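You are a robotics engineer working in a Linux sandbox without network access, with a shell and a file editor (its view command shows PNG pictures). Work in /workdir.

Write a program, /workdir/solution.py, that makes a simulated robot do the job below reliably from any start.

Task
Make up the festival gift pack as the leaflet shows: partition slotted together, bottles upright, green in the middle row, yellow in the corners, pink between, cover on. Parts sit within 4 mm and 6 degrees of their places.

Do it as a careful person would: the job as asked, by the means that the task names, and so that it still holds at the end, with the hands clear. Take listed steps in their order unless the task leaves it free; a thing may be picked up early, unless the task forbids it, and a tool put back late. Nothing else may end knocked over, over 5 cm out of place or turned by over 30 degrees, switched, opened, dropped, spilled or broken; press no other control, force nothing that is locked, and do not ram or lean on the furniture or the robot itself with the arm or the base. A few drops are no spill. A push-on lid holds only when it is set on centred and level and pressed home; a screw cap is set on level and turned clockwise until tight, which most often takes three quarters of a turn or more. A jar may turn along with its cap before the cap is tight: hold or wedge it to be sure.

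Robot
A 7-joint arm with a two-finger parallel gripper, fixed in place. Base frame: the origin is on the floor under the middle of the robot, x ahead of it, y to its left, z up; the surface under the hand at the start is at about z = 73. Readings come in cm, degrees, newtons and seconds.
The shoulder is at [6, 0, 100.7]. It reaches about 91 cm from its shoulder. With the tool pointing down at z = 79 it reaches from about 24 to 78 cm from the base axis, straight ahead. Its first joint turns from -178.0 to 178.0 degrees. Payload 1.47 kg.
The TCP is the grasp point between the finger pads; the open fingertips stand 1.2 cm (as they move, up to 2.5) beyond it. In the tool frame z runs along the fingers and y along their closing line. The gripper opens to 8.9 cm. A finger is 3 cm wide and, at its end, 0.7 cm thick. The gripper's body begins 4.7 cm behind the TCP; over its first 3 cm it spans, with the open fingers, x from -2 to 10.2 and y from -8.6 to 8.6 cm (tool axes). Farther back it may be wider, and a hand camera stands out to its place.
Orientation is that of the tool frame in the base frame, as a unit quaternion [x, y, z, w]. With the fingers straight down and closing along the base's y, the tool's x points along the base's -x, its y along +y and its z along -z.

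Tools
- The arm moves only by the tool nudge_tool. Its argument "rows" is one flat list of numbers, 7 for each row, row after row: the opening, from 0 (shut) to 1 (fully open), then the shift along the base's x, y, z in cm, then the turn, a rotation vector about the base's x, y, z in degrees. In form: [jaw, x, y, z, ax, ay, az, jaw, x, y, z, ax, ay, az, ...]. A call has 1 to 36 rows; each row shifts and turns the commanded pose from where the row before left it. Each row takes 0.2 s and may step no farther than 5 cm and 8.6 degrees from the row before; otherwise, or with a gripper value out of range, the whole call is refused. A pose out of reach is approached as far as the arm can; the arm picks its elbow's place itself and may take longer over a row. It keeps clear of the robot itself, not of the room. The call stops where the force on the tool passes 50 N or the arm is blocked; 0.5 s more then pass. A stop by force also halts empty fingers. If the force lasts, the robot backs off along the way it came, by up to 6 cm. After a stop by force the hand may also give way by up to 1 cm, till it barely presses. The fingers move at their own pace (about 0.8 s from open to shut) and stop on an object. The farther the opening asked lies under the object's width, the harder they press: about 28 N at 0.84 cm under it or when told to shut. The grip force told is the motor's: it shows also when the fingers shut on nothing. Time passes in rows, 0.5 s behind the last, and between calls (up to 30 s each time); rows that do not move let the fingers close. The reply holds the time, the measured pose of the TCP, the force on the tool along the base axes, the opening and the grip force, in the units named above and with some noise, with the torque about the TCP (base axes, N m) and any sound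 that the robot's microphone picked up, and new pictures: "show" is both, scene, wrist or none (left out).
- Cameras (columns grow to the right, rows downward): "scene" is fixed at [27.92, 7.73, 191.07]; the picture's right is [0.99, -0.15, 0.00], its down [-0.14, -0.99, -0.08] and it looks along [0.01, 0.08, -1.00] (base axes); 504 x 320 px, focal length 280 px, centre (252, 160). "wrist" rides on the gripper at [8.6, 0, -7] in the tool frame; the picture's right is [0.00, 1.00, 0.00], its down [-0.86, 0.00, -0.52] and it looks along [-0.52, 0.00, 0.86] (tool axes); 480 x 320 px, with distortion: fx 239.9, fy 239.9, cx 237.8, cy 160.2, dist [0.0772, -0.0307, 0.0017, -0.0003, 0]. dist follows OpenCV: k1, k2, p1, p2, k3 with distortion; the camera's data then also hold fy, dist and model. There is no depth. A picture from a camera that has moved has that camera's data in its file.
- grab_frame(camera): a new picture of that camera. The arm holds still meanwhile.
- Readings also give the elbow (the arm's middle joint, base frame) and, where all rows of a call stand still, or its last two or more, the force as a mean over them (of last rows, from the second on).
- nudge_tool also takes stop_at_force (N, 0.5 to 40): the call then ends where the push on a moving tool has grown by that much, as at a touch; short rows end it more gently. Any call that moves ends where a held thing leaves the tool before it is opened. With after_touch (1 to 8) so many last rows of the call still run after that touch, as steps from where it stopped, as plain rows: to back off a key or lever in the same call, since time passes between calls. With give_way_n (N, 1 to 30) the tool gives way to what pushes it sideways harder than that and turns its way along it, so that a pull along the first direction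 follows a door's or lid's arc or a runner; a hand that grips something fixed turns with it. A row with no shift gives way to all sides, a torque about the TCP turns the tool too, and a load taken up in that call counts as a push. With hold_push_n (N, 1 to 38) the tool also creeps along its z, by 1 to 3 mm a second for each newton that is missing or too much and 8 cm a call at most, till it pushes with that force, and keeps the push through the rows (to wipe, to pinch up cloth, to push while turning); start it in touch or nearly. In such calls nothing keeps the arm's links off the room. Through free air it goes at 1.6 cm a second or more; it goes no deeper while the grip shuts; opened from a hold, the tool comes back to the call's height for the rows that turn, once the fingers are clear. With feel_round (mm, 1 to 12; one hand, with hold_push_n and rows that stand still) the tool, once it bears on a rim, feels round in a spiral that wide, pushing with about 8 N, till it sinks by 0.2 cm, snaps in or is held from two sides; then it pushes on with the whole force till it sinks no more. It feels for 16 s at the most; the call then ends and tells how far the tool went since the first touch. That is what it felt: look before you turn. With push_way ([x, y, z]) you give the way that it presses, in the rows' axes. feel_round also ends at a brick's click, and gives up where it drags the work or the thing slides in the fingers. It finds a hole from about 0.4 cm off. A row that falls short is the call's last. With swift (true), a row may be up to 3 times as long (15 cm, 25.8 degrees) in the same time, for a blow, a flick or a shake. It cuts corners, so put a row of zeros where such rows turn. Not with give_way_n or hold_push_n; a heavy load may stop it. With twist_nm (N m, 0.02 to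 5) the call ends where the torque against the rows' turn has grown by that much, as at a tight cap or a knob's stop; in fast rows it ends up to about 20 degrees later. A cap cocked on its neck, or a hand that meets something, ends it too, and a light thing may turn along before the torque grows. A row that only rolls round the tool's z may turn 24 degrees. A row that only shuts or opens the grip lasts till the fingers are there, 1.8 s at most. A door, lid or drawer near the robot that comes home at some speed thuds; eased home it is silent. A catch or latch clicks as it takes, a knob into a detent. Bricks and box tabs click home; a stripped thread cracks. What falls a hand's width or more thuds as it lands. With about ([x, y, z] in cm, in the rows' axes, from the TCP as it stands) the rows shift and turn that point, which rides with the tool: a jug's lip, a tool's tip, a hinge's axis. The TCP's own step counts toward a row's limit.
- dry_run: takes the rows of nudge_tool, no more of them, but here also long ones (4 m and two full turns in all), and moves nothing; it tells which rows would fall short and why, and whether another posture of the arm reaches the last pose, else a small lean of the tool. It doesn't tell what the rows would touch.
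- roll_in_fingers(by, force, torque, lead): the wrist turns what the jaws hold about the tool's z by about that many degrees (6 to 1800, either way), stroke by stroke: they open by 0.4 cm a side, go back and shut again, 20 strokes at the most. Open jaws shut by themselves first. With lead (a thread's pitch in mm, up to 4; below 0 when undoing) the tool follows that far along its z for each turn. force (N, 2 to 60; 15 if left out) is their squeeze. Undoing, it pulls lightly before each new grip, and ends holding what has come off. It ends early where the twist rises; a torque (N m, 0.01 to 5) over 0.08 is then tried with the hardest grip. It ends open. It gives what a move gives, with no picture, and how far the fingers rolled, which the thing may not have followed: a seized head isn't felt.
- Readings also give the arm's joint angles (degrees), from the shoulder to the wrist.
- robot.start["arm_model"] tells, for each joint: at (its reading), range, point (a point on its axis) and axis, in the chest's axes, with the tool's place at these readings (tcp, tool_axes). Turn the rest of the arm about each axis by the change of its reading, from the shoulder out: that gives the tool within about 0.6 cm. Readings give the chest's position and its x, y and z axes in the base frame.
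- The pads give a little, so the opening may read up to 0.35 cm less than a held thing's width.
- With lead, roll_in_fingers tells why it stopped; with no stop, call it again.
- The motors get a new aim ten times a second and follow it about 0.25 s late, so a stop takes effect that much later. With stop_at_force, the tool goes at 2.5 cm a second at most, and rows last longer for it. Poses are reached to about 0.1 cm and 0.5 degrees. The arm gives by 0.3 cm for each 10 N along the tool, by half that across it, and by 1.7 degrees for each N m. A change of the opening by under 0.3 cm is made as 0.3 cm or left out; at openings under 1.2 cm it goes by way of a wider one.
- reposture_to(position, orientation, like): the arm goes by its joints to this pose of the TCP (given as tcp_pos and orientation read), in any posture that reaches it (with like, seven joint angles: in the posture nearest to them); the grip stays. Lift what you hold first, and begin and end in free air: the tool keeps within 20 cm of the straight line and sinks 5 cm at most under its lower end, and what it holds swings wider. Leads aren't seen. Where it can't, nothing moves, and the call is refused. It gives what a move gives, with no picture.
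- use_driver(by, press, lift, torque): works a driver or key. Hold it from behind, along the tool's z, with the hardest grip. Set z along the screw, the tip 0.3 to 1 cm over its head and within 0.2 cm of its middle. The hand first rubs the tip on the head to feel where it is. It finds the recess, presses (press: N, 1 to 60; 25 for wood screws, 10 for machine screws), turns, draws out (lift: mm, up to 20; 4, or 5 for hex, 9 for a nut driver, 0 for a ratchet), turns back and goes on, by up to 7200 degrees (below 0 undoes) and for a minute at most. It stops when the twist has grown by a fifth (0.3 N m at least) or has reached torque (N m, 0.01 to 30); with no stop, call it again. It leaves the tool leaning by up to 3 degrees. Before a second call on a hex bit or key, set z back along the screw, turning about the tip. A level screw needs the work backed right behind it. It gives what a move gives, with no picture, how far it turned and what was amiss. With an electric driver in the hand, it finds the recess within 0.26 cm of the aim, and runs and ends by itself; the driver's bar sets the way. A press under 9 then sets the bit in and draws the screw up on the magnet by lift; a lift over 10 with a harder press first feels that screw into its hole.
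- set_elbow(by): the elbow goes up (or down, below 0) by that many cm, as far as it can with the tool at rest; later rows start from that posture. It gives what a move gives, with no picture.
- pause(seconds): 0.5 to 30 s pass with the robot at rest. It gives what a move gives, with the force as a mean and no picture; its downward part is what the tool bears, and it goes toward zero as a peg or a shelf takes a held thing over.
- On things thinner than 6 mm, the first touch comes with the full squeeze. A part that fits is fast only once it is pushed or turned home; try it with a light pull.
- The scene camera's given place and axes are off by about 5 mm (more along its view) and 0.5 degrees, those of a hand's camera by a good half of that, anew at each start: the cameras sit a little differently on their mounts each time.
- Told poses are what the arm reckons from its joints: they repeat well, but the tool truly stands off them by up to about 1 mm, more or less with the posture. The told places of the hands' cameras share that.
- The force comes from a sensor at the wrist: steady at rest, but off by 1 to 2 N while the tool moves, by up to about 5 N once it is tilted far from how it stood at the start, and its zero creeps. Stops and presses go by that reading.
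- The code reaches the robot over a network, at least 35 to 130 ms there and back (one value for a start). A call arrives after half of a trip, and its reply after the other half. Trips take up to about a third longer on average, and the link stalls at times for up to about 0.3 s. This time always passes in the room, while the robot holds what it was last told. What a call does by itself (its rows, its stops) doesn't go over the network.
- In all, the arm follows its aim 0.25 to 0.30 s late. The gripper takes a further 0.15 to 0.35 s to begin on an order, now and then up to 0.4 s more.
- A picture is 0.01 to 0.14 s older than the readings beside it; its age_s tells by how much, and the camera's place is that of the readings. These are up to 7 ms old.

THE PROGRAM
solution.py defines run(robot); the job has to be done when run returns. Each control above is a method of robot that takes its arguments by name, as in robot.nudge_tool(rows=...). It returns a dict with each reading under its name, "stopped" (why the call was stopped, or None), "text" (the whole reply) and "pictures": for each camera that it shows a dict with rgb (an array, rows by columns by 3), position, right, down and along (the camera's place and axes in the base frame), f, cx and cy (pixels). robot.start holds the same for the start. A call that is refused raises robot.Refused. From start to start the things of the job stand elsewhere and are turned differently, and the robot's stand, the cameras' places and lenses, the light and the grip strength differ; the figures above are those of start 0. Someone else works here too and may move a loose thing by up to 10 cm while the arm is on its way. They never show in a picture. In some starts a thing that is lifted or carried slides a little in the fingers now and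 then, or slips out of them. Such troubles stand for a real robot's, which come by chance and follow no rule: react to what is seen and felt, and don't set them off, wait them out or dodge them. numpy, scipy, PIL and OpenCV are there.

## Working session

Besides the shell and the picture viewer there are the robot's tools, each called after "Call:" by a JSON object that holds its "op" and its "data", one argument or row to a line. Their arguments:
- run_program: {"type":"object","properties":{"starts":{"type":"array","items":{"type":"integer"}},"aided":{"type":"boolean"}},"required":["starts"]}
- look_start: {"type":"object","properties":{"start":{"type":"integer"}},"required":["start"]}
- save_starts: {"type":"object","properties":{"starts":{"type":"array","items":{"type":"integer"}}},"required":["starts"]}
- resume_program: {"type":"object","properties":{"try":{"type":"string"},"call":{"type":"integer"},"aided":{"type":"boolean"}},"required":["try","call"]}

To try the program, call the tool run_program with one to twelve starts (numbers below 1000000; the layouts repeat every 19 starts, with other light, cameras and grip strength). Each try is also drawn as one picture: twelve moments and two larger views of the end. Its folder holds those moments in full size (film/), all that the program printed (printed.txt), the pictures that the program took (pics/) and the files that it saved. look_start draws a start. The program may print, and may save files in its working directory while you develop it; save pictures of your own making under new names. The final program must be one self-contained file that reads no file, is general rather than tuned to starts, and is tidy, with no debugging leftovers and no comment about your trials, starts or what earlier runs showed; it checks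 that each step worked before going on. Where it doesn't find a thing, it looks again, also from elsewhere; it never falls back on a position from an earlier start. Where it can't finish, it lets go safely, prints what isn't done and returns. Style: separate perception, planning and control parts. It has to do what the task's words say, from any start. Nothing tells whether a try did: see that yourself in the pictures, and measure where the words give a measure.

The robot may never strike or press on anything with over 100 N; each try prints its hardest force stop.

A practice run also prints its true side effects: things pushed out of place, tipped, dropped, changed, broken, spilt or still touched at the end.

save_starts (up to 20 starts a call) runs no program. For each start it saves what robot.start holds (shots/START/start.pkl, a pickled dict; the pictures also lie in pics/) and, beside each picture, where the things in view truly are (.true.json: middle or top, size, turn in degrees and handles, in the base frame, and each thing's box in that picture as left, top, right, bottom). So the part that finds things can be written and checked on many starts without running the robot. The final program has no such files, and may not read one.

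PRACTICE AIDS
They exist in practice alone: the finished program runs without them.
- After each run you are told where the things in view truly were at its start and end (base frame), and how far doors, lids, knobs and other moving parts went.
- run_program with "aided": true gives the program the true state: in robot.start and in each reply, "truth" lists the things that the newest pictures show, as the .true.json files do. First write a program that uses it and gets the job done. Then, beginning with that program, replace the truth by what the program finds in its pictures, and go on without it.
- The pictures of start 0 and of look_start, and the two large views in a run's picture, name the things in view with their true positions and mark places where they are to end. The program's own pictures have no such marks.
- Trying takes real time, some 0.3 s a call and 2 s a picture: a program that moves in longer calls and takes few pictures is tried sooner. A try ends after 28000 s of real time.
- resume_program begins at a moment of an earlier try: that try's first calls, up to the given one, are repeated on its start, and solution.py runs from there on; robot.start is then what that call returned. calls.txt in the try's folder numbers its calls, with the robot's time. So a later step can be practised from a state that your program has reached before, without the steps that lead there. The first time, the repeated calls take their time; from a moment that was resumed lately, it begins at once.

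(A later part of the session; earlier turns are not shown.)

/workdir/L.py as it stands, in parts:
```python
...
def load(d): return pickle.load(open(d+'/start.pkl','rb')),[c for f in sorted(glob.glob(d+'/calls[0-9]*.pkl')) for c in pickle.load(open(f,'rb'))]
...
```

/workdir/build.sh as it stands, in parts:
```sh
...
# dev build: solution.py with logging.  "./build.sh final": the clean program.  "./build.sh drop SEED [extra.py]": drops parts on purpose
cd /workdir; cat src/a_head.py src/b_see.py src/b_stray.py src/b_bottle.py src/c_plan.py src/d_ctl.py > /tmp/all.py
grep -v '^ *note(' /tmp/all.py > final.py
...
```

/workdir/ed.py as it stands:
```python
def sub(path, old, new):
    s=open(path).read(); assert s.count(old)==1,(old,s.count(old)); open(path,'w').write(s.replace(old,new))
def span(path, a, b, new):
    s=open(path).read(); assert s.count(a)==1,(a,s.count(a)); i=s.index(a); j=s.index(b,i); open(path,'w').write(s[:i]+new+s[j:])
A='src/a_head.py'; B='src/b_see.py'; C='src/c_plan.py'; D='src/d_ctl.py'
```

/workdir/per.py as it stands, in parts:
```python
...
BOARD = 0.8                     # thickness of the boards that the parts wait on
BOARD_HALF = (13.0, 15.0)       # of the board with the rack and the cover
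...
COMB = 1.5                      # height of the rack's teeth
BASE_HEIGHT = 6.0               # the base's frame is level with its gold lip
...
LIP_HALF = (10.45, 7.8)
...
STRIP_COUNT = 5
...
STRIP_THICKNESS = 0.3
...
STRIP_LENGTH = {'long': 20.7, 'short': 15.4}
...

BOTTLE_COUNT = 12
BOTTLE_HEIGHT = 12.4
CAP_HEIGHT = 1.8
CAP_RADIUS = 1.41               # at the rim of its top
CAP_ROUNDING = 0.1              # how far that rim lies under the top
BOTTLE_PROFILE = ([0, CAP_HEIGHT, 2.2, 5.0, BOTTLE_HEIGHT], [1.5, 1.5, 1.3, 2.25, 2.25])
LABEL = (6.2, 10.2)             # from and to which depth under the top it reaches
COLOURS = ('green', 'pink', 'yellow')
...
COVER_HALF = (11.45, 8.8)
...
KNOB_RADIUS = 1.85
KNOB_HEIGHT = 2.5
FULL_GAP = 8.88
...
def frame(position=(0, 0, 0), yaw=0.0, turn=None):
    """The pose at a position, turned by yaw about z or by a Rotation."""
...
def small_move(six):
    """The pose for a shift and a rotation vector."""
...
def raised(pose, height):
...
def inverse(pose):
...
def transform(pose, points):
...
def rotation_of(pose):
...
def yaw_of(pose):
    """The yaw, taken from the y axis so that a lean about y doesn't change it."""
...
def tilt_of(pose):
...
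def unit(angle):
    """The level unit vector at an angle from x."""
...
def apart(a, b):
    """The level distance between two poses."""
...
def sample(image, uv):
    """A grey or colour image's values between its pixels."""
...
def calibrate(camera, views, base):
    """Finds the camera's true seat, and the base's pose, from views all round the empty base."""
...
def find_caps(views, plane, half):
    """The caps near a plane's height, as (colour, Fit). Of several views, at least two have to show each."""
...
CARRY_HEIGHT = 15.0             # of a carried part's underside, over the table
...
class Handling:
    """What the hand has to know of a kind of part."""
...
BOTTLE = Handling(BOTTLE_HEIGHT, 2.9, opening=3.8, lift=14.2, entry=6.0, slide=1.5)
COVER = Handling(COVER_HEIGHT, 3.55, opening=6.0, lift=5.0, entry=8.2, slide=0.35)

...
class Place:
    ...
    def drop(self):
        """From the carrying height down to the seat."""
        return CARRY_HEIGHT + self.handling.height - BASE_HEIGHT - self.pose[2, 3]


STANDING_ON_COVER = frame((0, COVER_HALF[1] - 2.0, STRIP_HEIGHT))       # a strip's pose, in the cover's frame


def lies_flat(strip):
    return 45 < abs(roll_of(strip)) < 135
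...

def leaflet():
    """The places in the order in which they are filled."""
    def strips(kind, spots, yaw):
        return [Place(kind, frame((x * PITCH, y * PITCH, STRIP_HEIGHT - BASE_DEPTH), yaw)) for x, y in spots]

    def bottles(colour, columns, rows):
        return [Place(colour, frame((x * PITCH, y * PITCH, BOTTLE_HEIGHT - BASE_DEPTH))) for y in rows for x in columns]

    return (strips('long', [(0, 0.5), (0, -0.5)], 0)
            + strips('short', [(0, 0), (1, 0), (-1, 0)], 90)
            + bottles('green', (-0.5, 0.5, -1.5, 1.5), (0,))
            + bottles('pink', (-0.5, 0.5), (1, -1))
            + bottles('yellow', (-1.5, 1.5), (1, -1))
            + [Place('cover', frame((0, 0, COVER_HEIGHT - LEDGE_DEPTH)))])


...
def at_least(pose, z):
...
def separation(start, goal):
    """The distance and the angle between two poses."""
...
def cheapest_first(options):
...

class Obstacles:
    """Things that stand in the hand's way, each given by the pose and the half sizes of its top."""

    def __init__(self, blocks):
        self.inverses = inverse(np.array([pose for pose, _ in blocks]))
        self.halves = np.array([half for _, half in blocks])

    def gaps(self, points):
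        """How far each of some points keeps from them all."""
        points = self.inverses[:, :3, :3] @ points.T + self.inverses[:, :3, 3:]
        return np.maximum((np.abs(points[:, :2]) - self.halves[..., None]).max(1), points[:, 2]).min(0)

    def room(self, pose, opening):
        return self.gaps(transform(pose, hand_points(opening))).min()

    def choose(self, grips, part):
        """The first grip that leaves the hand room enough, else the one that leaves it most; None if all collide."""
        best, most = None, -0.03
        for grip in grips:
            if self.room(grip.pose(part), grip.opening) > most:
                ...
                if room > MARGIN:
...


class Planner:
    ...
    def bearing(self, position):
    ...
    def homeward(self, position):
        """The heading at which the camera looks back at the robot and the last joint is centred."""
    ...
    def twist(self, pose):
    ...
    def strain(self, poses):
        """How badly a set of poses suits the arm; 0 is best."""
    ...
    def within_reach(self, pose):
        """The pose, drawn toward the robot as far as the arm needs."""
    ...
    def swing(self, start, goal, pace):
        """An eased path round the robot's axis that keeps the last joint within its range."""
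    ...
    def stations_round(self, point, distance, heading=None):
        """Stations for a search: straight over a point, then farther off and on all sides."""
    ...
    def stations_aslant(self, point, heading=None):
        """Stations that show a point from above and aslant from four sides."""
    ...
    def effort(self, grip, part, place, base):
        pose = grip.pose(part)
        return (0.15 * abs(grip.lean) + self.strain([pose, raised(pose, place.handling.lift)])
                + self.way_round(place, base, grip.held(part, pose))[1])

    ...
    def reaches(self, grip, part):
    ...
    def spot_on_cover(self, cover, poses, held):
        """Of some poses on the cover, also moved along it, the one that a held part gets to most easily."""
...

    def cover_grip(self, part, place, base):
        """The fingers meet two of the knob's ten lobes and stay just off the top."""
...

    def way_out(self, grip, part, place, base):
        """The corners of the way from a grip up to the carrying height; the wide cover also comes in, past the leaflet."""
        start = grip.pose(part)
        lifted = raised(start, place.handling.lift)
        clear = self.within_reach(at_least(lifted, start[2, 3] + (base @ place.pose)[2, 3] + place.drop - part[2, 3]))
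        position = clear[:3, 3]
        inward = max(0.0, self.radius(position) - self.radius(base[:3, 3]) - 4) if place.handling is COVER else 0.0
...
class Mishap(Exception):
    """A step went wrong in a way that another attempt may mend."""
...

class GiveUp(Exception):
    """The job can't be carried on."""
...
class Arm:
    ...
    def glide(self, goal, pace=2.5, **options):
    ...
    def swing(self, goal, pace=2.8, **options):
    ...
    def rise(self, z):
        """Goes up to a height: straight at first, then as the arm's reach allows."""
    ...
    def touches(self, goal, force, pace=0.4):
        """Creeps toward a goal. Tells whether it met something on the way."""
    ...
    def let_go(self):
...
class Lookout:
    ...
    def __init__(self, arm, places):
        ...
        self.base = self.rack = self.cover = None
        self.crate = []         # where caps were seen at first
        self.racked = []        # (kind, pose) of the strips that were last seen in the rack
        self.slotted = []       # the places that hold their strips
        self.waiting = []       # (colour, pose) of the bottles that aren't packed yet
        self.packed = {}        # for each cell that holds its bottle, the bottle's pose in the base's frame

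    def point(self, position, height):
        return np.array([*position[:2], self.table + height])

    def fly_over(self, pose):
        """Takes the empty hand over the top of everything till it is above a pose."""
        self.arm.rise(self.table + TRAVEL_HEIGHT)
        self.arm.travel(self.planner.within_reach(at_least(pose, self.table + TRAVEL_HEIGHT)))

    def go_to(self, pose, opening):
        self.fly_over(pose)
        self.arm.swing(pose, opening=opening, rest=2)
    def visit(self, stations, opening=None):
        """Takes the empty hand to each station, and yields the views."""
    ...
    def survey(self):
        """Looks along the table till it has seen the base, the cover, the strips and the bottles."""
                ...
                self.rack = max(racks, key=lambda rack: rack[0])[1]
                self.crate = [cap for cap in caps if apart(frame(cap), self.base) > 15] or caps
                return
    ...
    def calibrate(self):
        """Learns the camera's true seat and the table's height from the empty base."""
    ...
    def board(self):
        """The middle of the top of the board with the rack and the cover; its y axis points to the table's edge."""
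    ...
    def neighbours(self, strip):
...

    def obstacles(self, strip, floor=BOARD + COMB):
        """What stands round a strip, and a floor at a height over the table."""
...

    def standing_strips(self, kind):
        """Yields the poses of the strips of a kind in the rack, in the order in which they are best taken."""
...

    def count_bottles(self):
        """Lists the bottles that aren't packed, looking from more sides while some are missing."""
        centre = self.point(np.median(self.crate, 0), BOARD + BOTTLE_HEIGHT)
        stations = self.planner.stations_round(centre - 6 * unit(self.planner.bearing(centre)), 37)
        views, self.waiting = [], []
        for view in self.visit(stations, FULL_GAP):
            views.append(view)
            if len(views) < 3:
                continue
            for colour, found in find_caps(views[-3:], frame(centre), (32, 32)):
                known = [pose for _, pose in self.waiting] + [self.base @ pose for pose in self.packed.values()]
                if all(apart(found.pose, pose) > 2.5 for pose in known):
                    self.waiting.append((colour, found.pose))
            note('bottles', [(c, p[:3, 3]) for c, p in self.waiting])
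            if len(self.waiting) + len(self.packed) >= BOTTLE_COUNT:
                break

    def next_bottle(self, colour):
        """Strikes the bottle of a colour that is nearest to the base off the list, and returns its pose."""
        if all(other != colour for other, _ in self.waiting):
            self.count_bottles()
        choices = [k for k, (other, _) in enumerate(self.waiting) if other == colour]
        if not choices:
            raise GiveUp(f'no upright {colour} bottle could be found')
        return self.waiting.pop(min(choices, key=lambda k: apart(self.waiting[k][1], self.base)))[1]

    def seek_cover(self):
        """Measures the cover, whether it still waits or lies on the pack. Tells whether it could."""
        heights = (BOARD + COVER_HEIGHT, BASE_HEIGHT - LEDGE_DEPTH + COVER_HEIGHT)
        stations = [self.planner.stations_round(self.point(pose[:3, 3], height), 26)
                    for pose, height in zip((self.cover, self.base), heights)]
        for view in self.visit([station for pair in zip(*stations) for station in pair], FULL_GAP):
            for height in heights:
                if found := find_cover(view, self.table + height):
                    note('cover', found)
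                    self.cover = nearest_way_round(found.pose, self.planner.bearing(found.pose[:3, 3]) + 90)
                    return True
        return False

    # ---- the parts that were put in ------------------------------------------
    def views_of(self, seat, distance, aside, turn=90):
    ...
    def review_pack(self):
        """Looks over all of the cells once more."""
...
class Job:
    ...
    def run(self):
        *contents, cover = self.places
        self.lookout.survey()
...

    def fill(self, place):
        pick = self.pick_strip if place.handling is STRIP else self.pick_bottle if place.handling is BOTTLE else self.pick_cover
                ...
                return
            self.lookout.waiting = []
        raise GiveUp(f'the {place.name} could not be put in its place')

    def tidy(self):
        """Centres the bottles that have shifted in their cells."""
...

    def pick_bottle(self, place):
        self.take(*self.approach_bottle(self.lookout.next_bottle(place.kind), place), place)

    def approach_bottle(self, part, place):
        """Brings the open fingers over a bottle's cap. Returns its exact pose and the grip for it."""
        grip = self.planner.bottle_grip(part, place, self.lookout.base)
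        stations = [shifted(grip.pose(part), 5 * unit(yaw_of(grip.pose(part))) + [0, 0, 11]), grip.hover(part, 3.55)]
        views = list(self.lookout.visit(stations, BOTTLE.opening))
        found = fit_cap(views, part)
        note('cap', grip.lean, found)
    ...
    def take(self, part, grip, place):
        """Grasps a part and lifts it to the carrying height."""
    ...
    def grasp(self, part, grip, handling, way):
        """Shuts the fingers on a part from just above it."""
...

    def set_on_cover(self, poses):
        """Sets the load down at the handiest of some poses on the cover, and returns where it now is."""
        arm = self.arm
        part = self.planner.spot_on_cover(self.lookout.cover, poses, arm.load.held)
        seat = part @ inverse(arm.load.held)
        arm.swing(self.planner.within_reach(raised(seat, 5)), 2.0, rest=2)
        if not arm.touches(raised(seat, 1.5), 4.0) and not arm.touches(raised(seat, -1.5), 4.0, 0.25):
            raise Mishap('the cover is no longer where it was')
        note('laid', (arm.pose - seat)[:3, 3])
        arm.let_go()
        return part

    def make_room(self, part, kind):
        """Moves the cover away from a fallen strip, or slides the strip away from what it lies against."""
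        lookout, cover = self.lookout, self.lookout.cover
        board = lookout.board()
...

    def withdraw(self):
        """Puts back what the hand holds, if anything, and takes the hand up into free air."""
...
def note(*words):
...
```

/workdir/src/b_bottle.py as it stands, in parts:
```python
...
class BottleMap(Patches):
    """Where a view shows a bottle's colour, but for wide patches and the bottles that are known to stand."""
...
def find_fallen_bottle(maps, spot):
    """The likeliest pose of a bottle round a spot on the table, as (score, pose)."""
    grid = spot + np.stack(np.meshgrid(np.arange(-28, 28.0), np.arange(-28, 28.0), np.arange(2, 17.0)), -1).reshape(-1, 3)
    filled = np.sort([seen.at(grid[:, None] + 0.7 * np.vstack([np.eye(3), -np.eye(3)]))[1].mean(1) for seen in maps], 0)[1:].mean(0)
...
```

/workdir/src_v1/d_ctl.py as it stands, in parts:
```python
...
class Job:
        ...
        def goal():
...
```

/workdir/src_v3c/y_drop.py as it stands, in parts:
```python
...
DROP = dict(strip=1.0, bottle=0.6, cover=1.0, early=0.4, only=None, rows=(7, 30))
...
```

```bash
cd /workdir; cat > e_tmp.py <<'E'
from ed import *
F='src/b_bottle.py'
sub(F,"np.arange(2, 17.0))","np.arange(2, 21.0))")
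sub(A,"""BOTTLE_COUNT = 12
""","""BOTTLES_PER_COLOUR = 4
""")
sub(A,"""CAP_HEIGHT = 1.8
""","""BOTTLE_RADIUS = 2.25
CAP_HEIGHT = 1.8
""")
sub(A,"[1.5, 1.5, 1.3, 2.25, 2.25])","[1.5, 1.5, 1.3, BOTTLE_RADIUS, BOTTLE_RADIUS])")
# ---- planning
sub(C,"""COVER = Handling(""","""FALLEN_BOTTLE = replace(BOTTLE, width=2 * BOTTLE_RADIUS, opening=6.2)
COVER = Handling(""")
sub(C,"""        return CARRY_HEIGHT + self.handling.height - BASE_HEIGHT - self.pose[2, 3]
""","""        return CARRY_HEIGHT + self.handling.height - BASE_HEIGHT - self.pose[2, 3]

    def rises(self, part, base):
        \"\"\"How far a part has to rise to the carrying height: straight up, and in all.\"\"\"
        whole = (base @ self.pose)[2, 3] + self.drop - part[2, 3]
        return min(self.handling.lift, whole), whole
""")
sub(C,"""def leaflet():""",'''def toppled(top, axis):
    """The pose of a bottle with its top at a point, named so that its y is level and its x points upward."""
    pitch = math.degrees(math.acos(axis[2]))
    return frame(top, math.degrees(math.atan2(-axis[1], -axis[0]))) @ small_move((0, 0, 0, 0, -pitch, 0))


def leaflet():''')
sub(C,"""class Obstacles:""",'''class GripFromAbove(Grip):
    """A grip to which the hand comes straight down, however the part lies."""

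    def hover(self, part, height):
        return raised(self.pose(part), height)


class Obstacles:''')
sub(C,"self.strain([pose, raised(pose, place.handling.lift)])","self.strain([pose, raised(pose, place.rises(part, base)[0])])")
span(C,"        start = grip.pose(part)\n        lifted","        position = clear",'''        start = grip.pose(part)
        lifted, clear = (raised(start, rise) for rise in place.rises(part, base))
        clear = self.within_reach(clear)
''')
sub(C,"""    def cover_grip(self""",'''    def body_grips(self, part, leans):
        """Grips round the body of a fallen bottle that keep its cap clear of the palm, best first."""
        grips = []
        for lean, depth in itertools.product(leans, np.arange(5.5, 11.0)):
            along, aside, _ = unit(lean)
            if depth * abs(along) + CAP_RADIUS < 5.5:
                grips += [(0.7 * abs(depth - 7.5) + 0.1 * abs(lean) - 2 * reach,
                           GripFromAbove(180 * (lean < 0), lean, depth + reach * along, opening, -reach * abs(aside)))
                          for reach, opening in itertools.product((1.3, 0.8), (FALLEN_BOTTLE.opening, 5.4))]
        return self.feasible(grips, part)

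    def righting_grips(self, part):
        """Grips with which a fallen bottle can be stood up: by the cap while it only leans, else by the body."""
        by_cap = [(0.05 * abs(lean), GripFromAbove(turn, lean, CAP_HEIGHT - 0.25, 4.6))
                  for turn in (0, 180) for lean in range(-18, 31, 6) if tilt_of(part) < 50]
        return self.feasible(by_cap, part) + self.body_grips(part, range(60, 91, 6))

    def feasible(self, options, part):
        """Of some (cost, grip) pairs, the grips that the arm can get to, best first."""
        poses = [grip.pose(part) for _, grip in options]
        return cheapest_first([(cost + 0.1 * tilt_of(pose) + self.strain([pose]), grip) for (cost, grip), pose in zip(options, poses)
                               if self.reaches(grip, part) and abs(self.twist(pose)) < 160 and pose[2, 2] < -0.7])

    def spot_on_crate(self, crate, held):
        """The pose in which a held bottle lies on the crate, side-on to the robot."""
        axes = [unit(self.bearing(crate) + turn) for turn in (90, -90)]
        spots = [toppled(crate + axis * BOTTLE_HEIGHT / 2 + [0, 0, BOTTLE_RADIUS], axis) for axis in axes]
        return min(spots, key=lambda spot: self.strain([spot @ inverse(held)]))

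    def cover_grip(self''')
# ---- control
sub(D,'''class GiveUp(Exception):''','''class NotYet(Exception):
    """A step has to wait till other parts are out of the way."""


class GiveUp(Exception):''')
sub(D,"""        self.crate = []         # where caps were seen at first
""","""        self.crate = None       # the middle of the board that the bottles wait on
""")
sub(D,"""the bottle's pose in the base's frame

    def point(""","""the bottle's pose in the base's frame
        self.twists = itertools.cycle((0, 30, -30))     # each count of the bottles is made from other sides

    @property
    def bottles(self):
        \"\"\"(colour, pose) of all of the bottles that are known to stand.\"\"\"
        return self.waiting + [(cell.kind, self.base @ pose) for cell, pose in self.packed.items()]

    def lacks(self, colour):
        return sum(other == colour for other, _ in self.bottles) < BOTTLES_PER_COLOUR

    def point(""")
sub(D,"self.crate = [cap for cap in caps if apart(frame(cap), self.base) > 15] or caps",
      "self.crate = np.median([cap for cap in caps if apart(frame(cap), self.base) > 15] or caps, 0)")
span(D,"    def obstacles(self, strip","    def standing_strips",'''    def obstacles(self, part, floor=BOARD + COMB):
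        """What stands round a part, and a floor at a height over the table."""
        strips = self.neighbours(part) + [(place.kind, self.base @ place.pose) for place in self.slotted]
        walls = [(self.base @ frame(unit(90 * side) * (LIP_HALF[side % 2] + 0.5), 90 * side), (0.5, LIP_HALF[1 - side % 2] + 1.0))
                 for side in range(4)]
        bottles = [(raised(frame(pose[:3, 3], yaw), -depth), (half, 0.45 * half)) for _, pose in self.bottles
                   for depth, half in ((0, CAP_RADIUS + 0.3), (3.0, BOTTLE_RADIUS)) for yaw in range(0, 180, 45)
                   if apart(pose, part) < 30]
        return Obstacles([(frame(self.point(part[:3, 3], floor)), (99, 99)), (raised(self.board(), -0.4), BOARD_HALF),
                          (self.cover, COVER_HALF), (raised(self.cover, KNOB_HEIGHT), (KNOB_RADIUS,) * 2)] + walls + bottles
                         + [(pose, (STRIP_LENGTH[kind] / 2, STRIP_THICKNESS / 2)) for kind, pose in strips])

''')
span(D,"    def count_bottles(self):","    def seek_cover(self):",'''    def count_bottles(self):
        """Lists the upright bottles that aren't packed, looking from more sides while some are missing."""
        crate = frame(self.point(self.crate, BOARD + BOTTLE_HEIGHT))
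        heading = self.planner.homeward(self.crate) + next(self.twists)
        views, self.waiting = [], []
        for view in self.visit(self.planner.stations_round(crate[:3, 3] + 10 * unit(heading), 38, heading), FULL_GAP):
            views.append(view)
            if len(views) < 3:
                continue
            for colour, found in find_caps(views[-3:], crate, (40, 40)):
                near = apart(found.pose, crate) < 23 or apart(found.pose, self.base) < 17
                if near and all(apart(found.pose, pose) > 3.5 for _, pose in self.bottles):
                    self.waiting.append((colour, found.pose))
            note('bottles', [(c, p[:3, 3]) for c, p in self.waiting])
            if not any(self.lacks(colour) for colour in COLOURS):
                break
        if len(self.waiting) == len(self.cells):
            self.crate = np.mean([pose[:3, 3] for _, pose in self.waiting], 0)

    def seek_stray_bottle(self, colour):
        """The pose of a bottle of a colour that the count has missed, or None."""
        standing = [pose for other, pose in self.bottles if other == colour]

        def best_near(spot):
            stations = self.planner.stations_aslant(at_least(frame(spot), self.table + 8)[:3, 3])
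            maps = [BottleMap(view, colour, standing) for view in self.visit(stations, FULL_GAP)]
            score, pose = find_fallen_bottle(maps, self.point(spot, 0))
            note('stray', colour, score, transform(pose, (0, 0, -6.2)), pose)
            return score, pose

        base, outward = self.base[:3, 3], 14 * unit(self.planner.bearing(self.crate))
        spots = [(self.crate + base) / 2, self.crate, base, self.crate + outward, 1.4 * self.crate - 0.4 * base]
        for spot in [self.point(spot, 0) for spot in spots] + [self.point(self.cover[:3, 3], 17)]:
            score, pose = best_near(spot)
            if score > 0.5:
                score, pose = best_near(transform(pose, (0, 0, -BOTTLE_HEIGHT / 2)))
                if score > 0.65:
                    return toppled(pose[:3, 3], pose[:3, 2])
        return None

    def next_bottle(self, colour):
        """Strikes the bottle of a colour that is nearest to the base off the list, and returns its pose."""
        choices = [k for k, (other, _) in enumerate(self.waiting) if other == colour]
        if not choices:
            raise NotYet(f'no {colour} bottle can be got at')
        return self.waiting.pop(min(choices, key=lambda k: apart(self.waiting[k][1], self.base)))[1]

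''')
span(D,"        *contents, cover = self.places","    def fill(",'''        lookout, cover = self.lookout, self.places[-1]
        lookout.survey()
        lookout.calibrate()
        lookout.count_bottles()
        lookout.seek_cover()
        for place in self.places[:STRIP_COUNT]:
            self.fill(place)
        for _ in range(3):
            for cell in lookout.cells:
                if cell in self.to_do:
                    with contextlib.suppress(NotYet):
                        self.fill(cell)
                    self.tidy()
            lookout.review_pack()
            self.tidy()
            if self.to_do == [cover]:
                self.fill(cover)
                return
        raise GiveUp('not all of the bottles could be packed')

''')
sub(D,"""            self.lookout.waiting = []
        raise""","""        raise""")
span(D,"    def pick_bottle(self, place):","    def approach_bottle",'''    def pick_bottle(self, place):
        lookout, part = self.lookout, None
        if lookout.lacks(place.kind):
            lookout.count_bottles()
        if lookout.lacks(place.kind):
            part = self.recover_bottle(place.kind)
        self.take(*self.approach_bottle(lookout.next_bottle(place.kind) if part is None else part, place), place)

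''')
span(D,"    def set_on_cover(self, poses):","    def make_room",'''    def set_on_cover(self, poses):
        """Sets the load down at the handiest of some poses on the cover, and returns where it now is."""
        return self.set_down(self.planner.spot_on_cover(self.lookout.cover, poses, self.arm.load.held))

    def set_down(self, part):
        arm = self.arm
        seat = part @ inverse(arm.load.held)
        arm.swing(self.planner.within_reach(raised(seat, 5)), 2.0, rest=2)
        if not arm.touches(raised(seat, 1.5), 4.0) and not arm.touches(raised(seat, -1.5), 4.0, 0.25):
            raise Mishap('there is nothing to set the part on')
        note('laid', (arm.pose - seat)[:3, 3], separation(arm.pose, seat)[1], arm.reply['joint angles'])
        arm.let_go()
        return part

''')
sub(D,"    def withdraw(self):",'''    def recover_bottle(self, colour):
        """Gets a missing bottle to stand, and returns its pose; None if it isn't found or can't be got at yet."""
        arm, lookout, planner = self.arm, self.lookout, self.planner
        lookout.seek_cover()
        part = lookout.seek_stray_bottle(colour)
        if part is None or part[2, 2] > 0.99:
            return None if part is None else frame(part[:3, 3])
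        obstacles = lookout.obstacles(part, floor=0.0)
        if grip := obstacles.choose(planner.righting_grips(part), part):
            self.lift_bottle(part, grip, (lookout.cover @ STANDING_ON_COVER)[:3, 3])
            part = self.set_on_cover([frame((0, COVER_HALF[1] - 3.2, BOTTLE_HEIGHT), yaw) for yaw in range(0, 360, 10)])
            arm.glide(arm.aim @ frame((0, 0, -5)), 1.0)
            arm.rise(part[2, 3] + 11)
            return part
        crate_is_free = all(apart(pose, frame(lookout.crate)) > 17 for _, pose in lookout.waiting)
        if crate_is_free and (grip := obstacles.choose(planner.body_grips(part, range(-120, 121, 6)), part)):
            self.lift_bottle(part, grip, lookout.crate)
            self.set_down(planner.spot_on_crate(lookout.point(lookout.crate, BOARD), arm.load.held))
            raise Mishap('the fallen bottle had to be laid on the crate first')
        return None

    def lift_bottle(self, part, grip, goal):
        """Takes up a fallen bottle and carries it, leaning as it was, till it is over a position."""
        arm, start = self.arm, grip.pose(part)
        note('righting', part, grip, tilt_of(start), self.planner.twist(start))
        height = self.lookout.table + CARRY_HEIGHT + BOTTLE_HEIGHT + 2 - grip.depth
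        clear = self.planner.within_reach(at_least(raised(start, 6), height))
        handling = FALLEN_BOTTLE if grip.depth > CAP_HEIGHT else replace(BOTTLE, opening=grip.opening)
        self.lookout.go_to(grip.hover(part, 10), grip.opening)
        self.grasp(part, grip, handling, [start, raised(start, 6), clear, clear])
        arm.rise(clear[2, 3])
        over = frame((*goal[:2], clear[2, 3]), self.planner.homeward(goal) - yaw_of(start)) @ frame(turn=rotation_of(start))
        arm.swing(self.planner.within_reach(over), 2.0)

    def withdraw(self):''')
E
python e_tmp.py; ./build.sh; grep -n "BOTTLE_COUNT\|\.crate" src/*.py | cut -c1-170
```

```text
src/d_ctl.py:192:        self.crate = None       # the middle of the board that the bottles wait on
src/d_ctl.py:246:                self.crate = np.median([cap for cap in caps if apart(frame(cap), self.base) > 15] or caps, 0)
src/d_ctl.py:371:        crate = frame(self.point(self.crate, BOARD + BOTTLE_HEIGHT))
src/d_ctl.py:372:        heading = self.planner.homeward(self.crate) + next(self.twists)
src/d_ctl.py:386:            self.crate = np.mean([pose[:3, 3] for _, pose in self.waiting], 0)
src/d_ctl.py:399:        base, outward = self.base[:3, 3], 14 * unit(self.planner.bearing(self.crate))
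src/d_ctl.py:400:        spots = [(self.crate + base) / 2, self.crate, base, self.crate + outward, 1.4 * self.crate - 0.4 * base]
src/d_ctl.py:785:        crate_is_free = all(apart(pose, frame(lookout.crate)) > 17 for _, pose in lookout.waiting)
src/d_ctl.py:787:            self.lift_bottle(part, grip, lookout.crate)
src/d_ctl.py:788:            self.set_down(planner.spot_on_crate(lookout.point(lookout.crate, BOARD), arm.load.held))
src/x_bot.py:9:            crate, base = np.median(L.crate, 0), L.base[:3, 3]
```

```bash
cd /workdir; cat > src/x_bot.py <<'E'
    def run(s):
        rnd = s.arm.robot.rnd
        DROP.update(only=rnd.sample(range(2, 14), 3), rows=(8, 28))
        super().run()
    def lift_bottle(s, part, grip, goal):
        mid = transform(part, (0, 0, -6.2))
        note('TRUTH', [(np.subtract(mid, t['centre']), t['yaw'], t['tilt']) for t in s.arm.reply['truth'] if 'bottle' in t['name'] and np.linalg.norm(np.subtract(mid, t['centre'])) < 3])
        super().lift_bottle(part, grip, goal)
E
./build.sh drop 5 src/x_bot.py; cat lg.py endcheck.py
```

```text
import sys,re,glob
pat=sys.argv[2] if len(sys.argv)>2 else 'TRUTH|measured|top edge|raising|MISHAP|edge|laid|home|AGAIN|standing|^   #|Error|REFUS'
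n=int(sys.argv[3]) if len(sys.argv)>3 else 14
for d in sorted(glob.glob(f'runs/{sys.argv[1]}*')):
    L=[l for l in open(d+'/log.txt').read().split('\n') if re.search(pat,l)]
    print('==',d)
    for l in L[:n]: print(re.sub(r' +',' ',re.sub(r'standing (\d) .*',lambda m:'standing %s: %d long %d short'%(m[1],m[0].count('long'),m[0].count('short')),l))[:230])
"""dev: end errors from the truth in an aided run's last pictures"""
import sys,glob,os
from L import *
def check(name):
    R=Run(name); tr=R.r(len(R.calls)).get('truth',[])
    for k in R.pics[-2:]:
        for t in R.r(k).get('truth',[]):
            if not any(t['name']==u['name'] and np.linalg.norm(np.subtract(t['centre'],u['centre']))<.5 for u in tr): tr=tr+[t]
    b=[t for t in tr if 'base' in t['name']]
    if not b: return print(name,'no base')
    B=frame(b[0]['centre'],b[0]['yaw']); worst={}
    for t in tr:
        if t is b[0]: continue
        p=transform(inverse(B),t['centre']); key={'khus':'green','rose':'pink','mang':'yellow','long':'long','shor':'short','gift':'cover'}.get(t['name'][:4])
        if not key: continue
        d=min(np.linalg.norm(p[:2]-pl.pose[:2,3]) for pl in leaflet() if pl.kind==key)
        w=worst.setdefault(key,[0,0,0]); w[0]+=1; w[1]=max(w[1],d); w[2]=max(w[2],t['tilt'])
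    print(name,' '.join(f"{k}:{v[0]}/{v[1]:.2f}/{v[2]}" for k,v in worst.items()))
for d in sorted(glob.glob(f'/workdir/runs/{sys.argv[1]}_*')): check(os.path.basename(d))
```

Call:
{"op": "run_program", "data": {
  "starts": [52,53,3,4,7,8],
  "aided": true
}}

```text
start 52: the program ran to its end; ended at 1267 s after 507 calls; force stops 0; side effects: none; picture: runs/041_start52/film.png
truly, at the start (base frame, cm): gift pack base middle [39.4, 47.6, 76.0], turned 153.0 degrees; gift pack cover middle [16.1, 77.6, 79.5], turned -48.0 degrees; long partition strip middle [6.4, 68.8, 76.8], turned -48.0 degrees; long partition strip middle [8.1, 70.3, 76.8], turned -48.0 degrees; short partition strip middle [1.3, 64.1, 76.8], turned -48.0 degrees; short partition strip middle [3.0, 65.7, 76.8], turned -48.0 degrees; short partition strip middle [4.7, 67.2, 76.8], turned -48.0 degrees; mango sherbet bottle middle [49.8, 14.3, 80.0], turned 70.0 degrees; rose sherbet bottle middle [56.0, 9.8, 80.0], turned -131.0 degrees; rose sherbet bottle middle [60.9, 13.7, 80.0], turned 43.0 degrees; mango sherbet bottle middle [55.4, 19.5, 80.0], turned 52.0 degrees; khus sherbet bottle middle [44.3, 20.1, 80.0], turned 16.0 degrees; khus sherbet bottle middle [49.9, 25.3, 80.0], turned 61.0 degrees; khus sherbet bottle middle [55.4, 30.5, 80.0], turned 43.0 degrees; khus sherbet bottle middle [60.9, 35.8, 80.0], turned 25.0 degrees; mango sherbet bottle middle [60.9, 24.7, 80.0], turned 34.0 degrees
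truly, at the end (base frame, cm): gift pack base middle [39.4, 47.7, 76.0], turned 153.0 degrees; gift pack cover middle [39.4, 47.6, 83.7], turned -27.0 degrees; long partition strip middle [38.2, 45.3, 76.8], turned 153.0 degrees; short partition strip middle [44.1, 45.2, 76.8], turned -117.0 degrees; short partition strip middle [34.7, 50.1, 76.8], turned -117.0 degrees; mango sherbet bottle middle [44.1, 39.3, 80.0], turned 98.0 degrees; rose sherbet bottle middle [34.6, 44.1, 80.0], turned -85.0 degrees; rose sherbet bottle middle [44.1, 51.1, 80.0], turned 83.0 degrees; mango sherbet bottle middle [30.0, 46.5, 80.0], turned 95.0 degrees; khus sherbet bottle middle [46.5, 44.0, 80.0], turned 36.0 degrees; khus sherbet bottle middle [32.4, 51.3, 80.0], turned 93.0 degrees; khus sherbet bottle middle [37.0, 48.7, 80.0], turned 70.0 degrees; khus sherbet bottle middle [41.8, 46.5, 80.0], turned 44.0 degrees; mango sherbet bottle middle [34.7, 55.9, 80.0], turned 74.0 degrees; rose sherbet bottle middle [39.4, 53.5, 80.0], turned 67.0 degrees; rose sherbet bottle middle [39.4, 41.7, 80.0], turned -25.0 degrees
short strip: the part slipped out of the fingers
short strip: the part does not sit right in the fingers
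green bottle: the part slipped out of the fingers
pink bottle: the part slipped out of the fingers
yellow bottle: the part slipped out of the fingers
The gift pack is made up.

start 53: the program ran to its end; ended at 2285 s after 898 calls; force stops 0; side effects: none; picture: runs/041_start53/film.png
truly, at the start (base frame, cm): gift pack base middle [52.4, 14.2, 76.0], turned -25.0 degrees; gift pack cover middle [58.7, 45.8, 79.5], turned -93.0 degrees; long partition strip middle [45.7, 46.5, 76.8], turned -93.0 degrees; long partition strip middle [48.0, 46.4, 76.8], turned -93.0 degrees; short partition strip middle [38.8, 46.8, 76.8], turned -93.0 degrees; short partition strip middle [41.1, 46.7, 76.8], turned -93.0 degrees; short partition strip middle [43.4, 46.6, 76.8], turned -93.0 degrees; mango sherbet bottle middle [36.1, -20.7, 80.0], turned 24.0 degrees; rose sherbet bottle middle [35.7, -28.7, 80.0], turned 15.0 degrees; rose sherbet bottle middle [43.3, -29.0, 80.0], turned -3.0 degrees; mango sherbet bottle middle [43.7, -21.0, 80.0], turned 6.0 degrees; khus sherbet bottle middle [36.4, -12.7, 80.0], turned -30.0 degrees; khus sherbet bottle middle [44.0, -13.0, 80.0], turned 15.0 degrees; khus sherbet bottle middle [51.6, -13.4, 80.0], turned -3.0 degrees; khus sherbet bottle middle [59.2, -13.7, 80.0], turned -21.0 degrees; mango sherbet bottle middle [51.2, -21.3, 80.0], turned -12.0 degrees
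truly, at the end (base frame, cm): gift pack base middle [52.4, 14.2, 76.0], turned -25.0 degrees; gift pack cover middle [58.7, 45.8, 79.5], turned -93.0 degrees; long partition strip middle [53.5, 16.6, 76.8], turned 155.0 degrees; long partition strip middle [51.2, 11.8, 76.8], turned 155.0 degrees; short partition strip middle [52.4, 14.2, 76.8], turned -116.0 degrees; short partition strip middle [57.2, 12.0, 76.8], turned -116.0 degrees; short partition strip middle [47.6, 16.4, 76.8], turned -116.0 degrees; mango sherbet bottle middle [42.9, 12.7, 80.0], turned 78.0 degrees; rose sherbet bottle middle [35.7, -28.7, 80.0], turned 15.0 degrees; rose sherbet bottle middle [56.9, 17.9, 80.0], turned 54.0 degrees; mango sherbet bottle middle [61.7, 15.7, 80.0], turned 52.0 degrees; khus sherbet bottle middle [59.5, 11.0, 80.0], turned 5.0 degrees; khus sherbet bottle middle [54.8, 13.1, 80.0], turned 50.0 degrees; khus sherbet bottle middle [49.9, 15.3, 80.0], turned 24.0 degrees; khus sherbet bottle middle [45.1, 17.6, 80.0], turned -145.0 degrees; mango sherbet bottle middle [47.2, 22.4, 80.0], turned 41.0 degrees
green bottle: the part slipped out of the fingers
green bottle: the part slipped out of the fingers
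green bottle: the part slipped out of the fingers
Stopped: not all of the bottles could be packed.
Not put in place: pink bottle, cover

start 3: the program ran to its end; ended at 1043 s after 421 calls; force stops 0; side effects: none; picture: runs/041_start3/film.png
truly, at the start (base frame, cm): gift pack base middle [32.9, 51.5, 76.0], turned 107.0 degrees; gift pack cover middle [14.8, 80.3, 79.5], turned -39.0 degrees; long partition strip middle [6.6, 70.1, 76.8], turned -39.0 degrees; long partition strip middle [8.0, 71.9, 76.8], turned -39.0 degrees; short partition strip middle [2.3, 64.7, 76.8], turned -39.0 degrees; short partition strip middle [3.7, 66.5, 76.8], turned -39.0 degrees; short partition strip middle [5.2, 68.3, 76.8], turned -39.0 degrees; mango sherbet bottle middle [44.6, 20.2, 80.0], turned 20.0 degrees; rose sherbet bottle middle [50.6, 13.6, 80.0], turned 57.0 degrees; rose sherbet bottle middle [56.5, 18.4, 80.0], turned 39.0 degrees; mango sherbet bottle middle [51.4, 24.6, 80.0], turned 48.0 degrees; khus sherbet bottle middle [40.4, 26.0, 80.0], turned 12.0 degrees; khus sherbet bottle middle [46.3, 30.8, 80.0], turned 57.0 degrees; khus sherbet bottle middle [52.2, 35.6, 80.0], turned 39.0 degrees; khus sherbet bottle middle [56.5, 40.9, 80.0], turned -122.0 degrees; mango sherbet bottle middle [57.1, 31.4, 80.0], turned -140.0 degrees
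truly, at the end (base frame, cm): gift pack base middle [32.9, 51.5, 76.0], turned 107.0 degrees; gift pack cover middle [32.8, 51.5, 83.7], turned -73.0 degrees; long partition strip middle [30.3, 50.6, 76.8], turned -73.0 degrees; short partition strip middle [34.4, 46.4, 76.8], turned -161.0 degrees; short partition strip middle [31.3, 56.5, 76.8], turned -161.0 degrees; mango sherbet bottle middle [25.4, 57.5, 80.0], turned 65.0 degrees; rose sherbet bottle middle [27.0, 52.4, 80.0], turned 110.0 degrees; rose sherbet bottle middle [37.1, 55.6, 80.0], turned 79.0 degrees; mango sherbet bottle middle [40.3, 45.4, 80.0], turned 81.0 degrees; khus sherbet bottle middle [35.3, 43.8, 80.0], turned 32.0 degrees; khus sherbet bottle middle [32.1, 54.1, 80.0], turned 84.0 degrees; khus sherbet bottle middle [33.7, 48.9, 80.0], turned 63.0 degrees; khus sherbet bottle middle [30.6, 59.1, 80.0], turned -93.0 degrees; mango sherbet bottle middle [35.6, 60.6, 80.0], turned 125.0 degrees; rose sherbet bottle middle [38.7, 50.4, 80.0], turned 59.0 degrees; rose sherbet bottle middle [28.6, 47.3, 80.0], turned 108.0 degrees
pink bottle: the part slipped out of the fingers
yellow bottle: the part slipped out of the fingers
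yellow bottle: the part slipped out of the fingers
The gift pack is made up.

start 4: the program ran to its end; ended at 1340 s after 539 calls; force stops 0; side effects: none; picture: runs/041_start4/film.png
truly, at the start (base frame, cm): gift pack base middle [30.3, 38.8, 76.0], turned -145.0 degrees; gift pack cover middle [18.5, 64.2, 79.5], turned -47.0 degrees; long partition strip middle [8.8, 55.4, 76.8], turned -47.0 degrees; long partition strip middle [10.5, 56.9, 76.8], turned -47.0 degrees; short partition strip middle [3.8, 50.7, 76.8], turned -47.0 degrees; short partition strip middle [5.4, 52.2, 76.8], turned -47.0 degrees; short partition strip middle [7.1, 53.8, 76.8], turned -47.0 degrees; mango sherbet bottle middle [53.8, -0.3, 80.0], turned 82.0 degrees; rose sherbet bottle middle [60.3, -4.9, 80.0], turned 73.0 degrees; rose sherbet bottle middle [64.7, 1.4, 80.0], turned 55.0 degrees; mango sherbet bottle middle [58.1, 5.9, 80.0], turned 64.0 degrees; khus sherbet bottle middle [47.2, 4.2, 80.0], turned 28.0 degrees; khus sherbet bottle middle [51.5, 10.5, 80.0], turned 73.0 degrees; khus sherbet bottle middle [55.8, 16.7, 80.0], turned 55.0 degrees; khus sherbet bottle middle [60.2, 23.0, 80.0], turned 37.0 degrees; mango sherbet bottle middle [62.4, 12.2, 80.0], turned 46.0 degrees
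truly, at the end (base frame, cm): gift pack base middle [30.3, 38.9, 76.0], turned -144.0 degrees; gift pack cover middle [30.2, 38.9, 83.7], turned -144.0 degrees; long partition strip middle [28.8, 41.0, 76.8], turned -144.0 degrees; long partition strip middle [31.8, 36.7, 76.8], turned -145.0 degrees; short partition strip middle [30.3, 38.8, 76.8], turned -54.0 degrees; short partition strip middle [34.6, 41.9, 76.8], turned -54.0 degrees; short partition strip middle [26.0, 35.8, 76.8], turned -55.0 degrees; mango sherbet bottle middle [39.8, 39.0, 80.0], turned 123.0 degrees; rose sherbet bottle middle [35.5, 36.0, 80.0], turned 130.0 degrees; rose sherbet bottle middle [31.2, 32.9, 80.0], turned 80.0 degrees; mango sherbet bottle middle [26.9, 29.8, 80.0], turned 115.0 degrees; khus sherbet bottle middle [23.8, 34.2, 80.0], turned 86.0 degrees; khus sherbet bottle middle [36.6, 43.5, 80.0], turned -116.0 degrees; khus sherbet bottle middle [28.1, 37.2, 80.0], turned 96.0 degrees; khus sherbet bottle middle [32.4, 40.4, 80.0], turned 71.0 degrees; mango sherbet bottle middle [20.6, 38.4, 80.0], turned 100.0 degrees
green bottle: the part slipped out of the fingers
pink bottle: the part slipped out of the fingers
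green bottle: the part slipped out of the fingers
The gift pack is made up.

start 7: the program ran to its end; ended at 1485 s after 589 calls; force stops 0; side effects: none; picture: runs/041_start7/film.png
truly, at the start (base frame, cm): gift pack base middle [40.9, 34.5, 76.0], turned -134.0 degrees; gift pack cover middle [28.0, 64.9, 79.5], turned -63.0 degrees; long partition strip middle [16.3, 58.9, 76.8], turned -63.0 degrees; long partition strip middle [18.4, 60.0, 76.8], turned -63.0 degrees; short partition strip middle [10.2, 55.8, 76.8], turned -63.0 degrees; short partition strip middle [12.3, 56.8, 76.8], turned -63.0 degrees; short partition strip middle [14.3, 57.9, 76.8], turned -63.0 degrees; mango sherbet bottle middle [57.6, 4.7, 80.0], turned -44.0 degrees; rose sherbet bottle middle [63.5, 0.8, 80.0], turned 59.0 degrees; rose sherbet bottle middle [69.3, 5.8, 80.0], turned 41.0 degrees; mango sherbet bottle middle [64.0, 11.9, 80.0], turned 50.0 degrees; khus sherbet bottle middle [53.0, 12.9, 80.0], turned 14.0 degrees; khus sherbet bottle middle [58.7, 17.9, 80.0], turned 59.0 degrees; khus sherbet bottle middle [64.5, 22.9, 80.0], turned 41.0 degrees; khus sherbet bottle middle [70.2, 27.9, 80.0], turned 23.0 degrees; mango sherbet bottle middle [69.7, 16.9, 80.0], turned 32.0 degrees
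truly, at the end (base frame, cm): gift pack base middle [40.9, 34.6, 76.0], turned -134.0 degrees; gift pack cover middle [27.9, 64.8, 79.5], turned -63.0 degrees; long partition strip middle [39.0, 36.5, 76.8], turned -134.0 degrees; long partition strip middle [42.8, 32.8, 76.8], turned -134.0 degrees; short partition strip middle [40.9, 34.6, 76.8], turned 136.0 degrees; short partition strip middle [44.5, 38.5, 76.8], turned 136.0 degrees; short partition strip middle [37.2, 30.9, 76.8], turned 136.0 degrees; mango sherbet bottle middle [39.2, 25.2, 80.0], turned -12.0 degrees; rose sherbet bottle middle [35.2, 36.3, 80.0], turned 111.0 degrees; rose sherbet bottle middle [45.1, 21.7, 75.2], turned 127.0 degrees; mango sherbet bottle middle [31.5, 32.3, 80.0], turned 91.0 degrees; khus sherbet bottle middle [42.7, 36.6, 80.0], turned 45.0 degrees; khus sherbet bottle middle [39.0, 32.7, 80.0], turned 86.0 degrees; khus sherbet bottle middle [35.4, 28.9, 80.0], turned 65.0 degrees; khus sherbet bottle middle [46.4, 40.4, 80.0], turned 44.0 degrees; mango sherbet bottle middle [42.5, 44.0, 80.0], turned 68.0 degrees
green bottle: the part slipped out of the fingers
pink bottle: the part slipped out of the fingers
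pink bottle: the part slipped out of the fingers
Stopped: not all of the bottles could be packed.
Not put in place: pink bottle, pink bottle, cover

start 8: the program ran to its end; ended at 1433 s after 562 calls; force stops 0; side effects: none; picture: runs/041_start8/film.png
truly, at the start (base frame, cm): gift pack base middle [56.9, 15.6, 76.0], turned -16.0 degrees; gift pack cover middle [61.3, 47.9, 79.5], turned 79.0 degrees; long partition strip middle [47.6, 46.3, 76.8], turned -102.0 degrees; long partition strip middle [49.9, 45.8, 76.8], turned -102.0 degrees; short partition strip middle [40.9, 47.7, 76.8], turned -102.0 degrees; short partition strip middle [43.1, 47.2, 76.8], turned -102.0 degrees; short partition strip middle [45.4, 46.7, 76.8], turned -102.0 degrees; mango sherbet bottle middle [41.8, -11.6, 80.0], turned 20.0 degrees; rose sherbet bottle middle [40.9, -19.6, 80.0], turned 11.0 degrees; rose sherbet bottle middle [48.5, -20.5, 80.0], turned -7.0 degrees; mango sherbet bottle middle [49.4, -12.5, 80.0], turned 2.0 degrees; khus sherbet bottle middle [42.8, -3.7, 80.0], turned -34.0 degrees; khus sherbet bottle middle [50.3, -4.6, 80.0], turned 11.0 degrees; khus sherbet bottle middle [57.9, -5.4, 80.0], turned -7.0 degrees; khus sherbet bottle middle [65.4, -6.3, 80.0], turned -25.0 degrees; mango sherbet bottle middle [56.9, -13.4, 80.0], turned -16.0 degrees
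truly, at the end (base frame, cm): gift pack base middle [56.9, 15.6, 76.0], turned -16.0 degrees; gift pack cover middle [56.8, 15.6, 83.7], turned -16.0 degrees; long partition strip middle [57.7, 18.1, 76.8], turned 164.0 degrees; long partition strip middle [56.1, 13.1, 76.8], turned 164.0 degrees; short partition strip middle [56.9, 15.6, 76.8], turned -109.0 degrees; short partition strip middle [62.0, 14.1, 76.8], turned -108.0 degrees; short partition strip middle [51.8, 17.1, 76.8], turned -108.0 degrees; mango sherbet bottle middle [63.0, 8.2, 80.0], turned 48.0 degrees; rose sherbet bottle middle [52.8, 11.2, 80.0], turned 54.0 degrees; rose sherbet bottle middle [60.9, 19.9, 80.0], turned 40.0 degrees; mango sherbet bottle middle [66.0, 18.4, 80.0], turned 36.0 degrees; khus sherbet bottle middle [64.5, 13.4, 80.0], turned 170.0 degrees; khus sherbet bottle middle [59.4, 14.8, 80.0], turned 33.0 degrees; khus sherbet bottle middle [54.3, 16.3, 80.0], turned 19.0 degrees; khus sherbet bottle middle [49.2, 17.9, 80.0], turned 4.0 degrees; mango sherbet bottle middle [50.6, 23.0, 80.0], turned 27.0 degrees
green bottle: the part slipped out of the fingers
pink bottle: the part slipped out of the fingers
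yellow bottle: the part slipped out of the fingers
The gift pack is made up.
```

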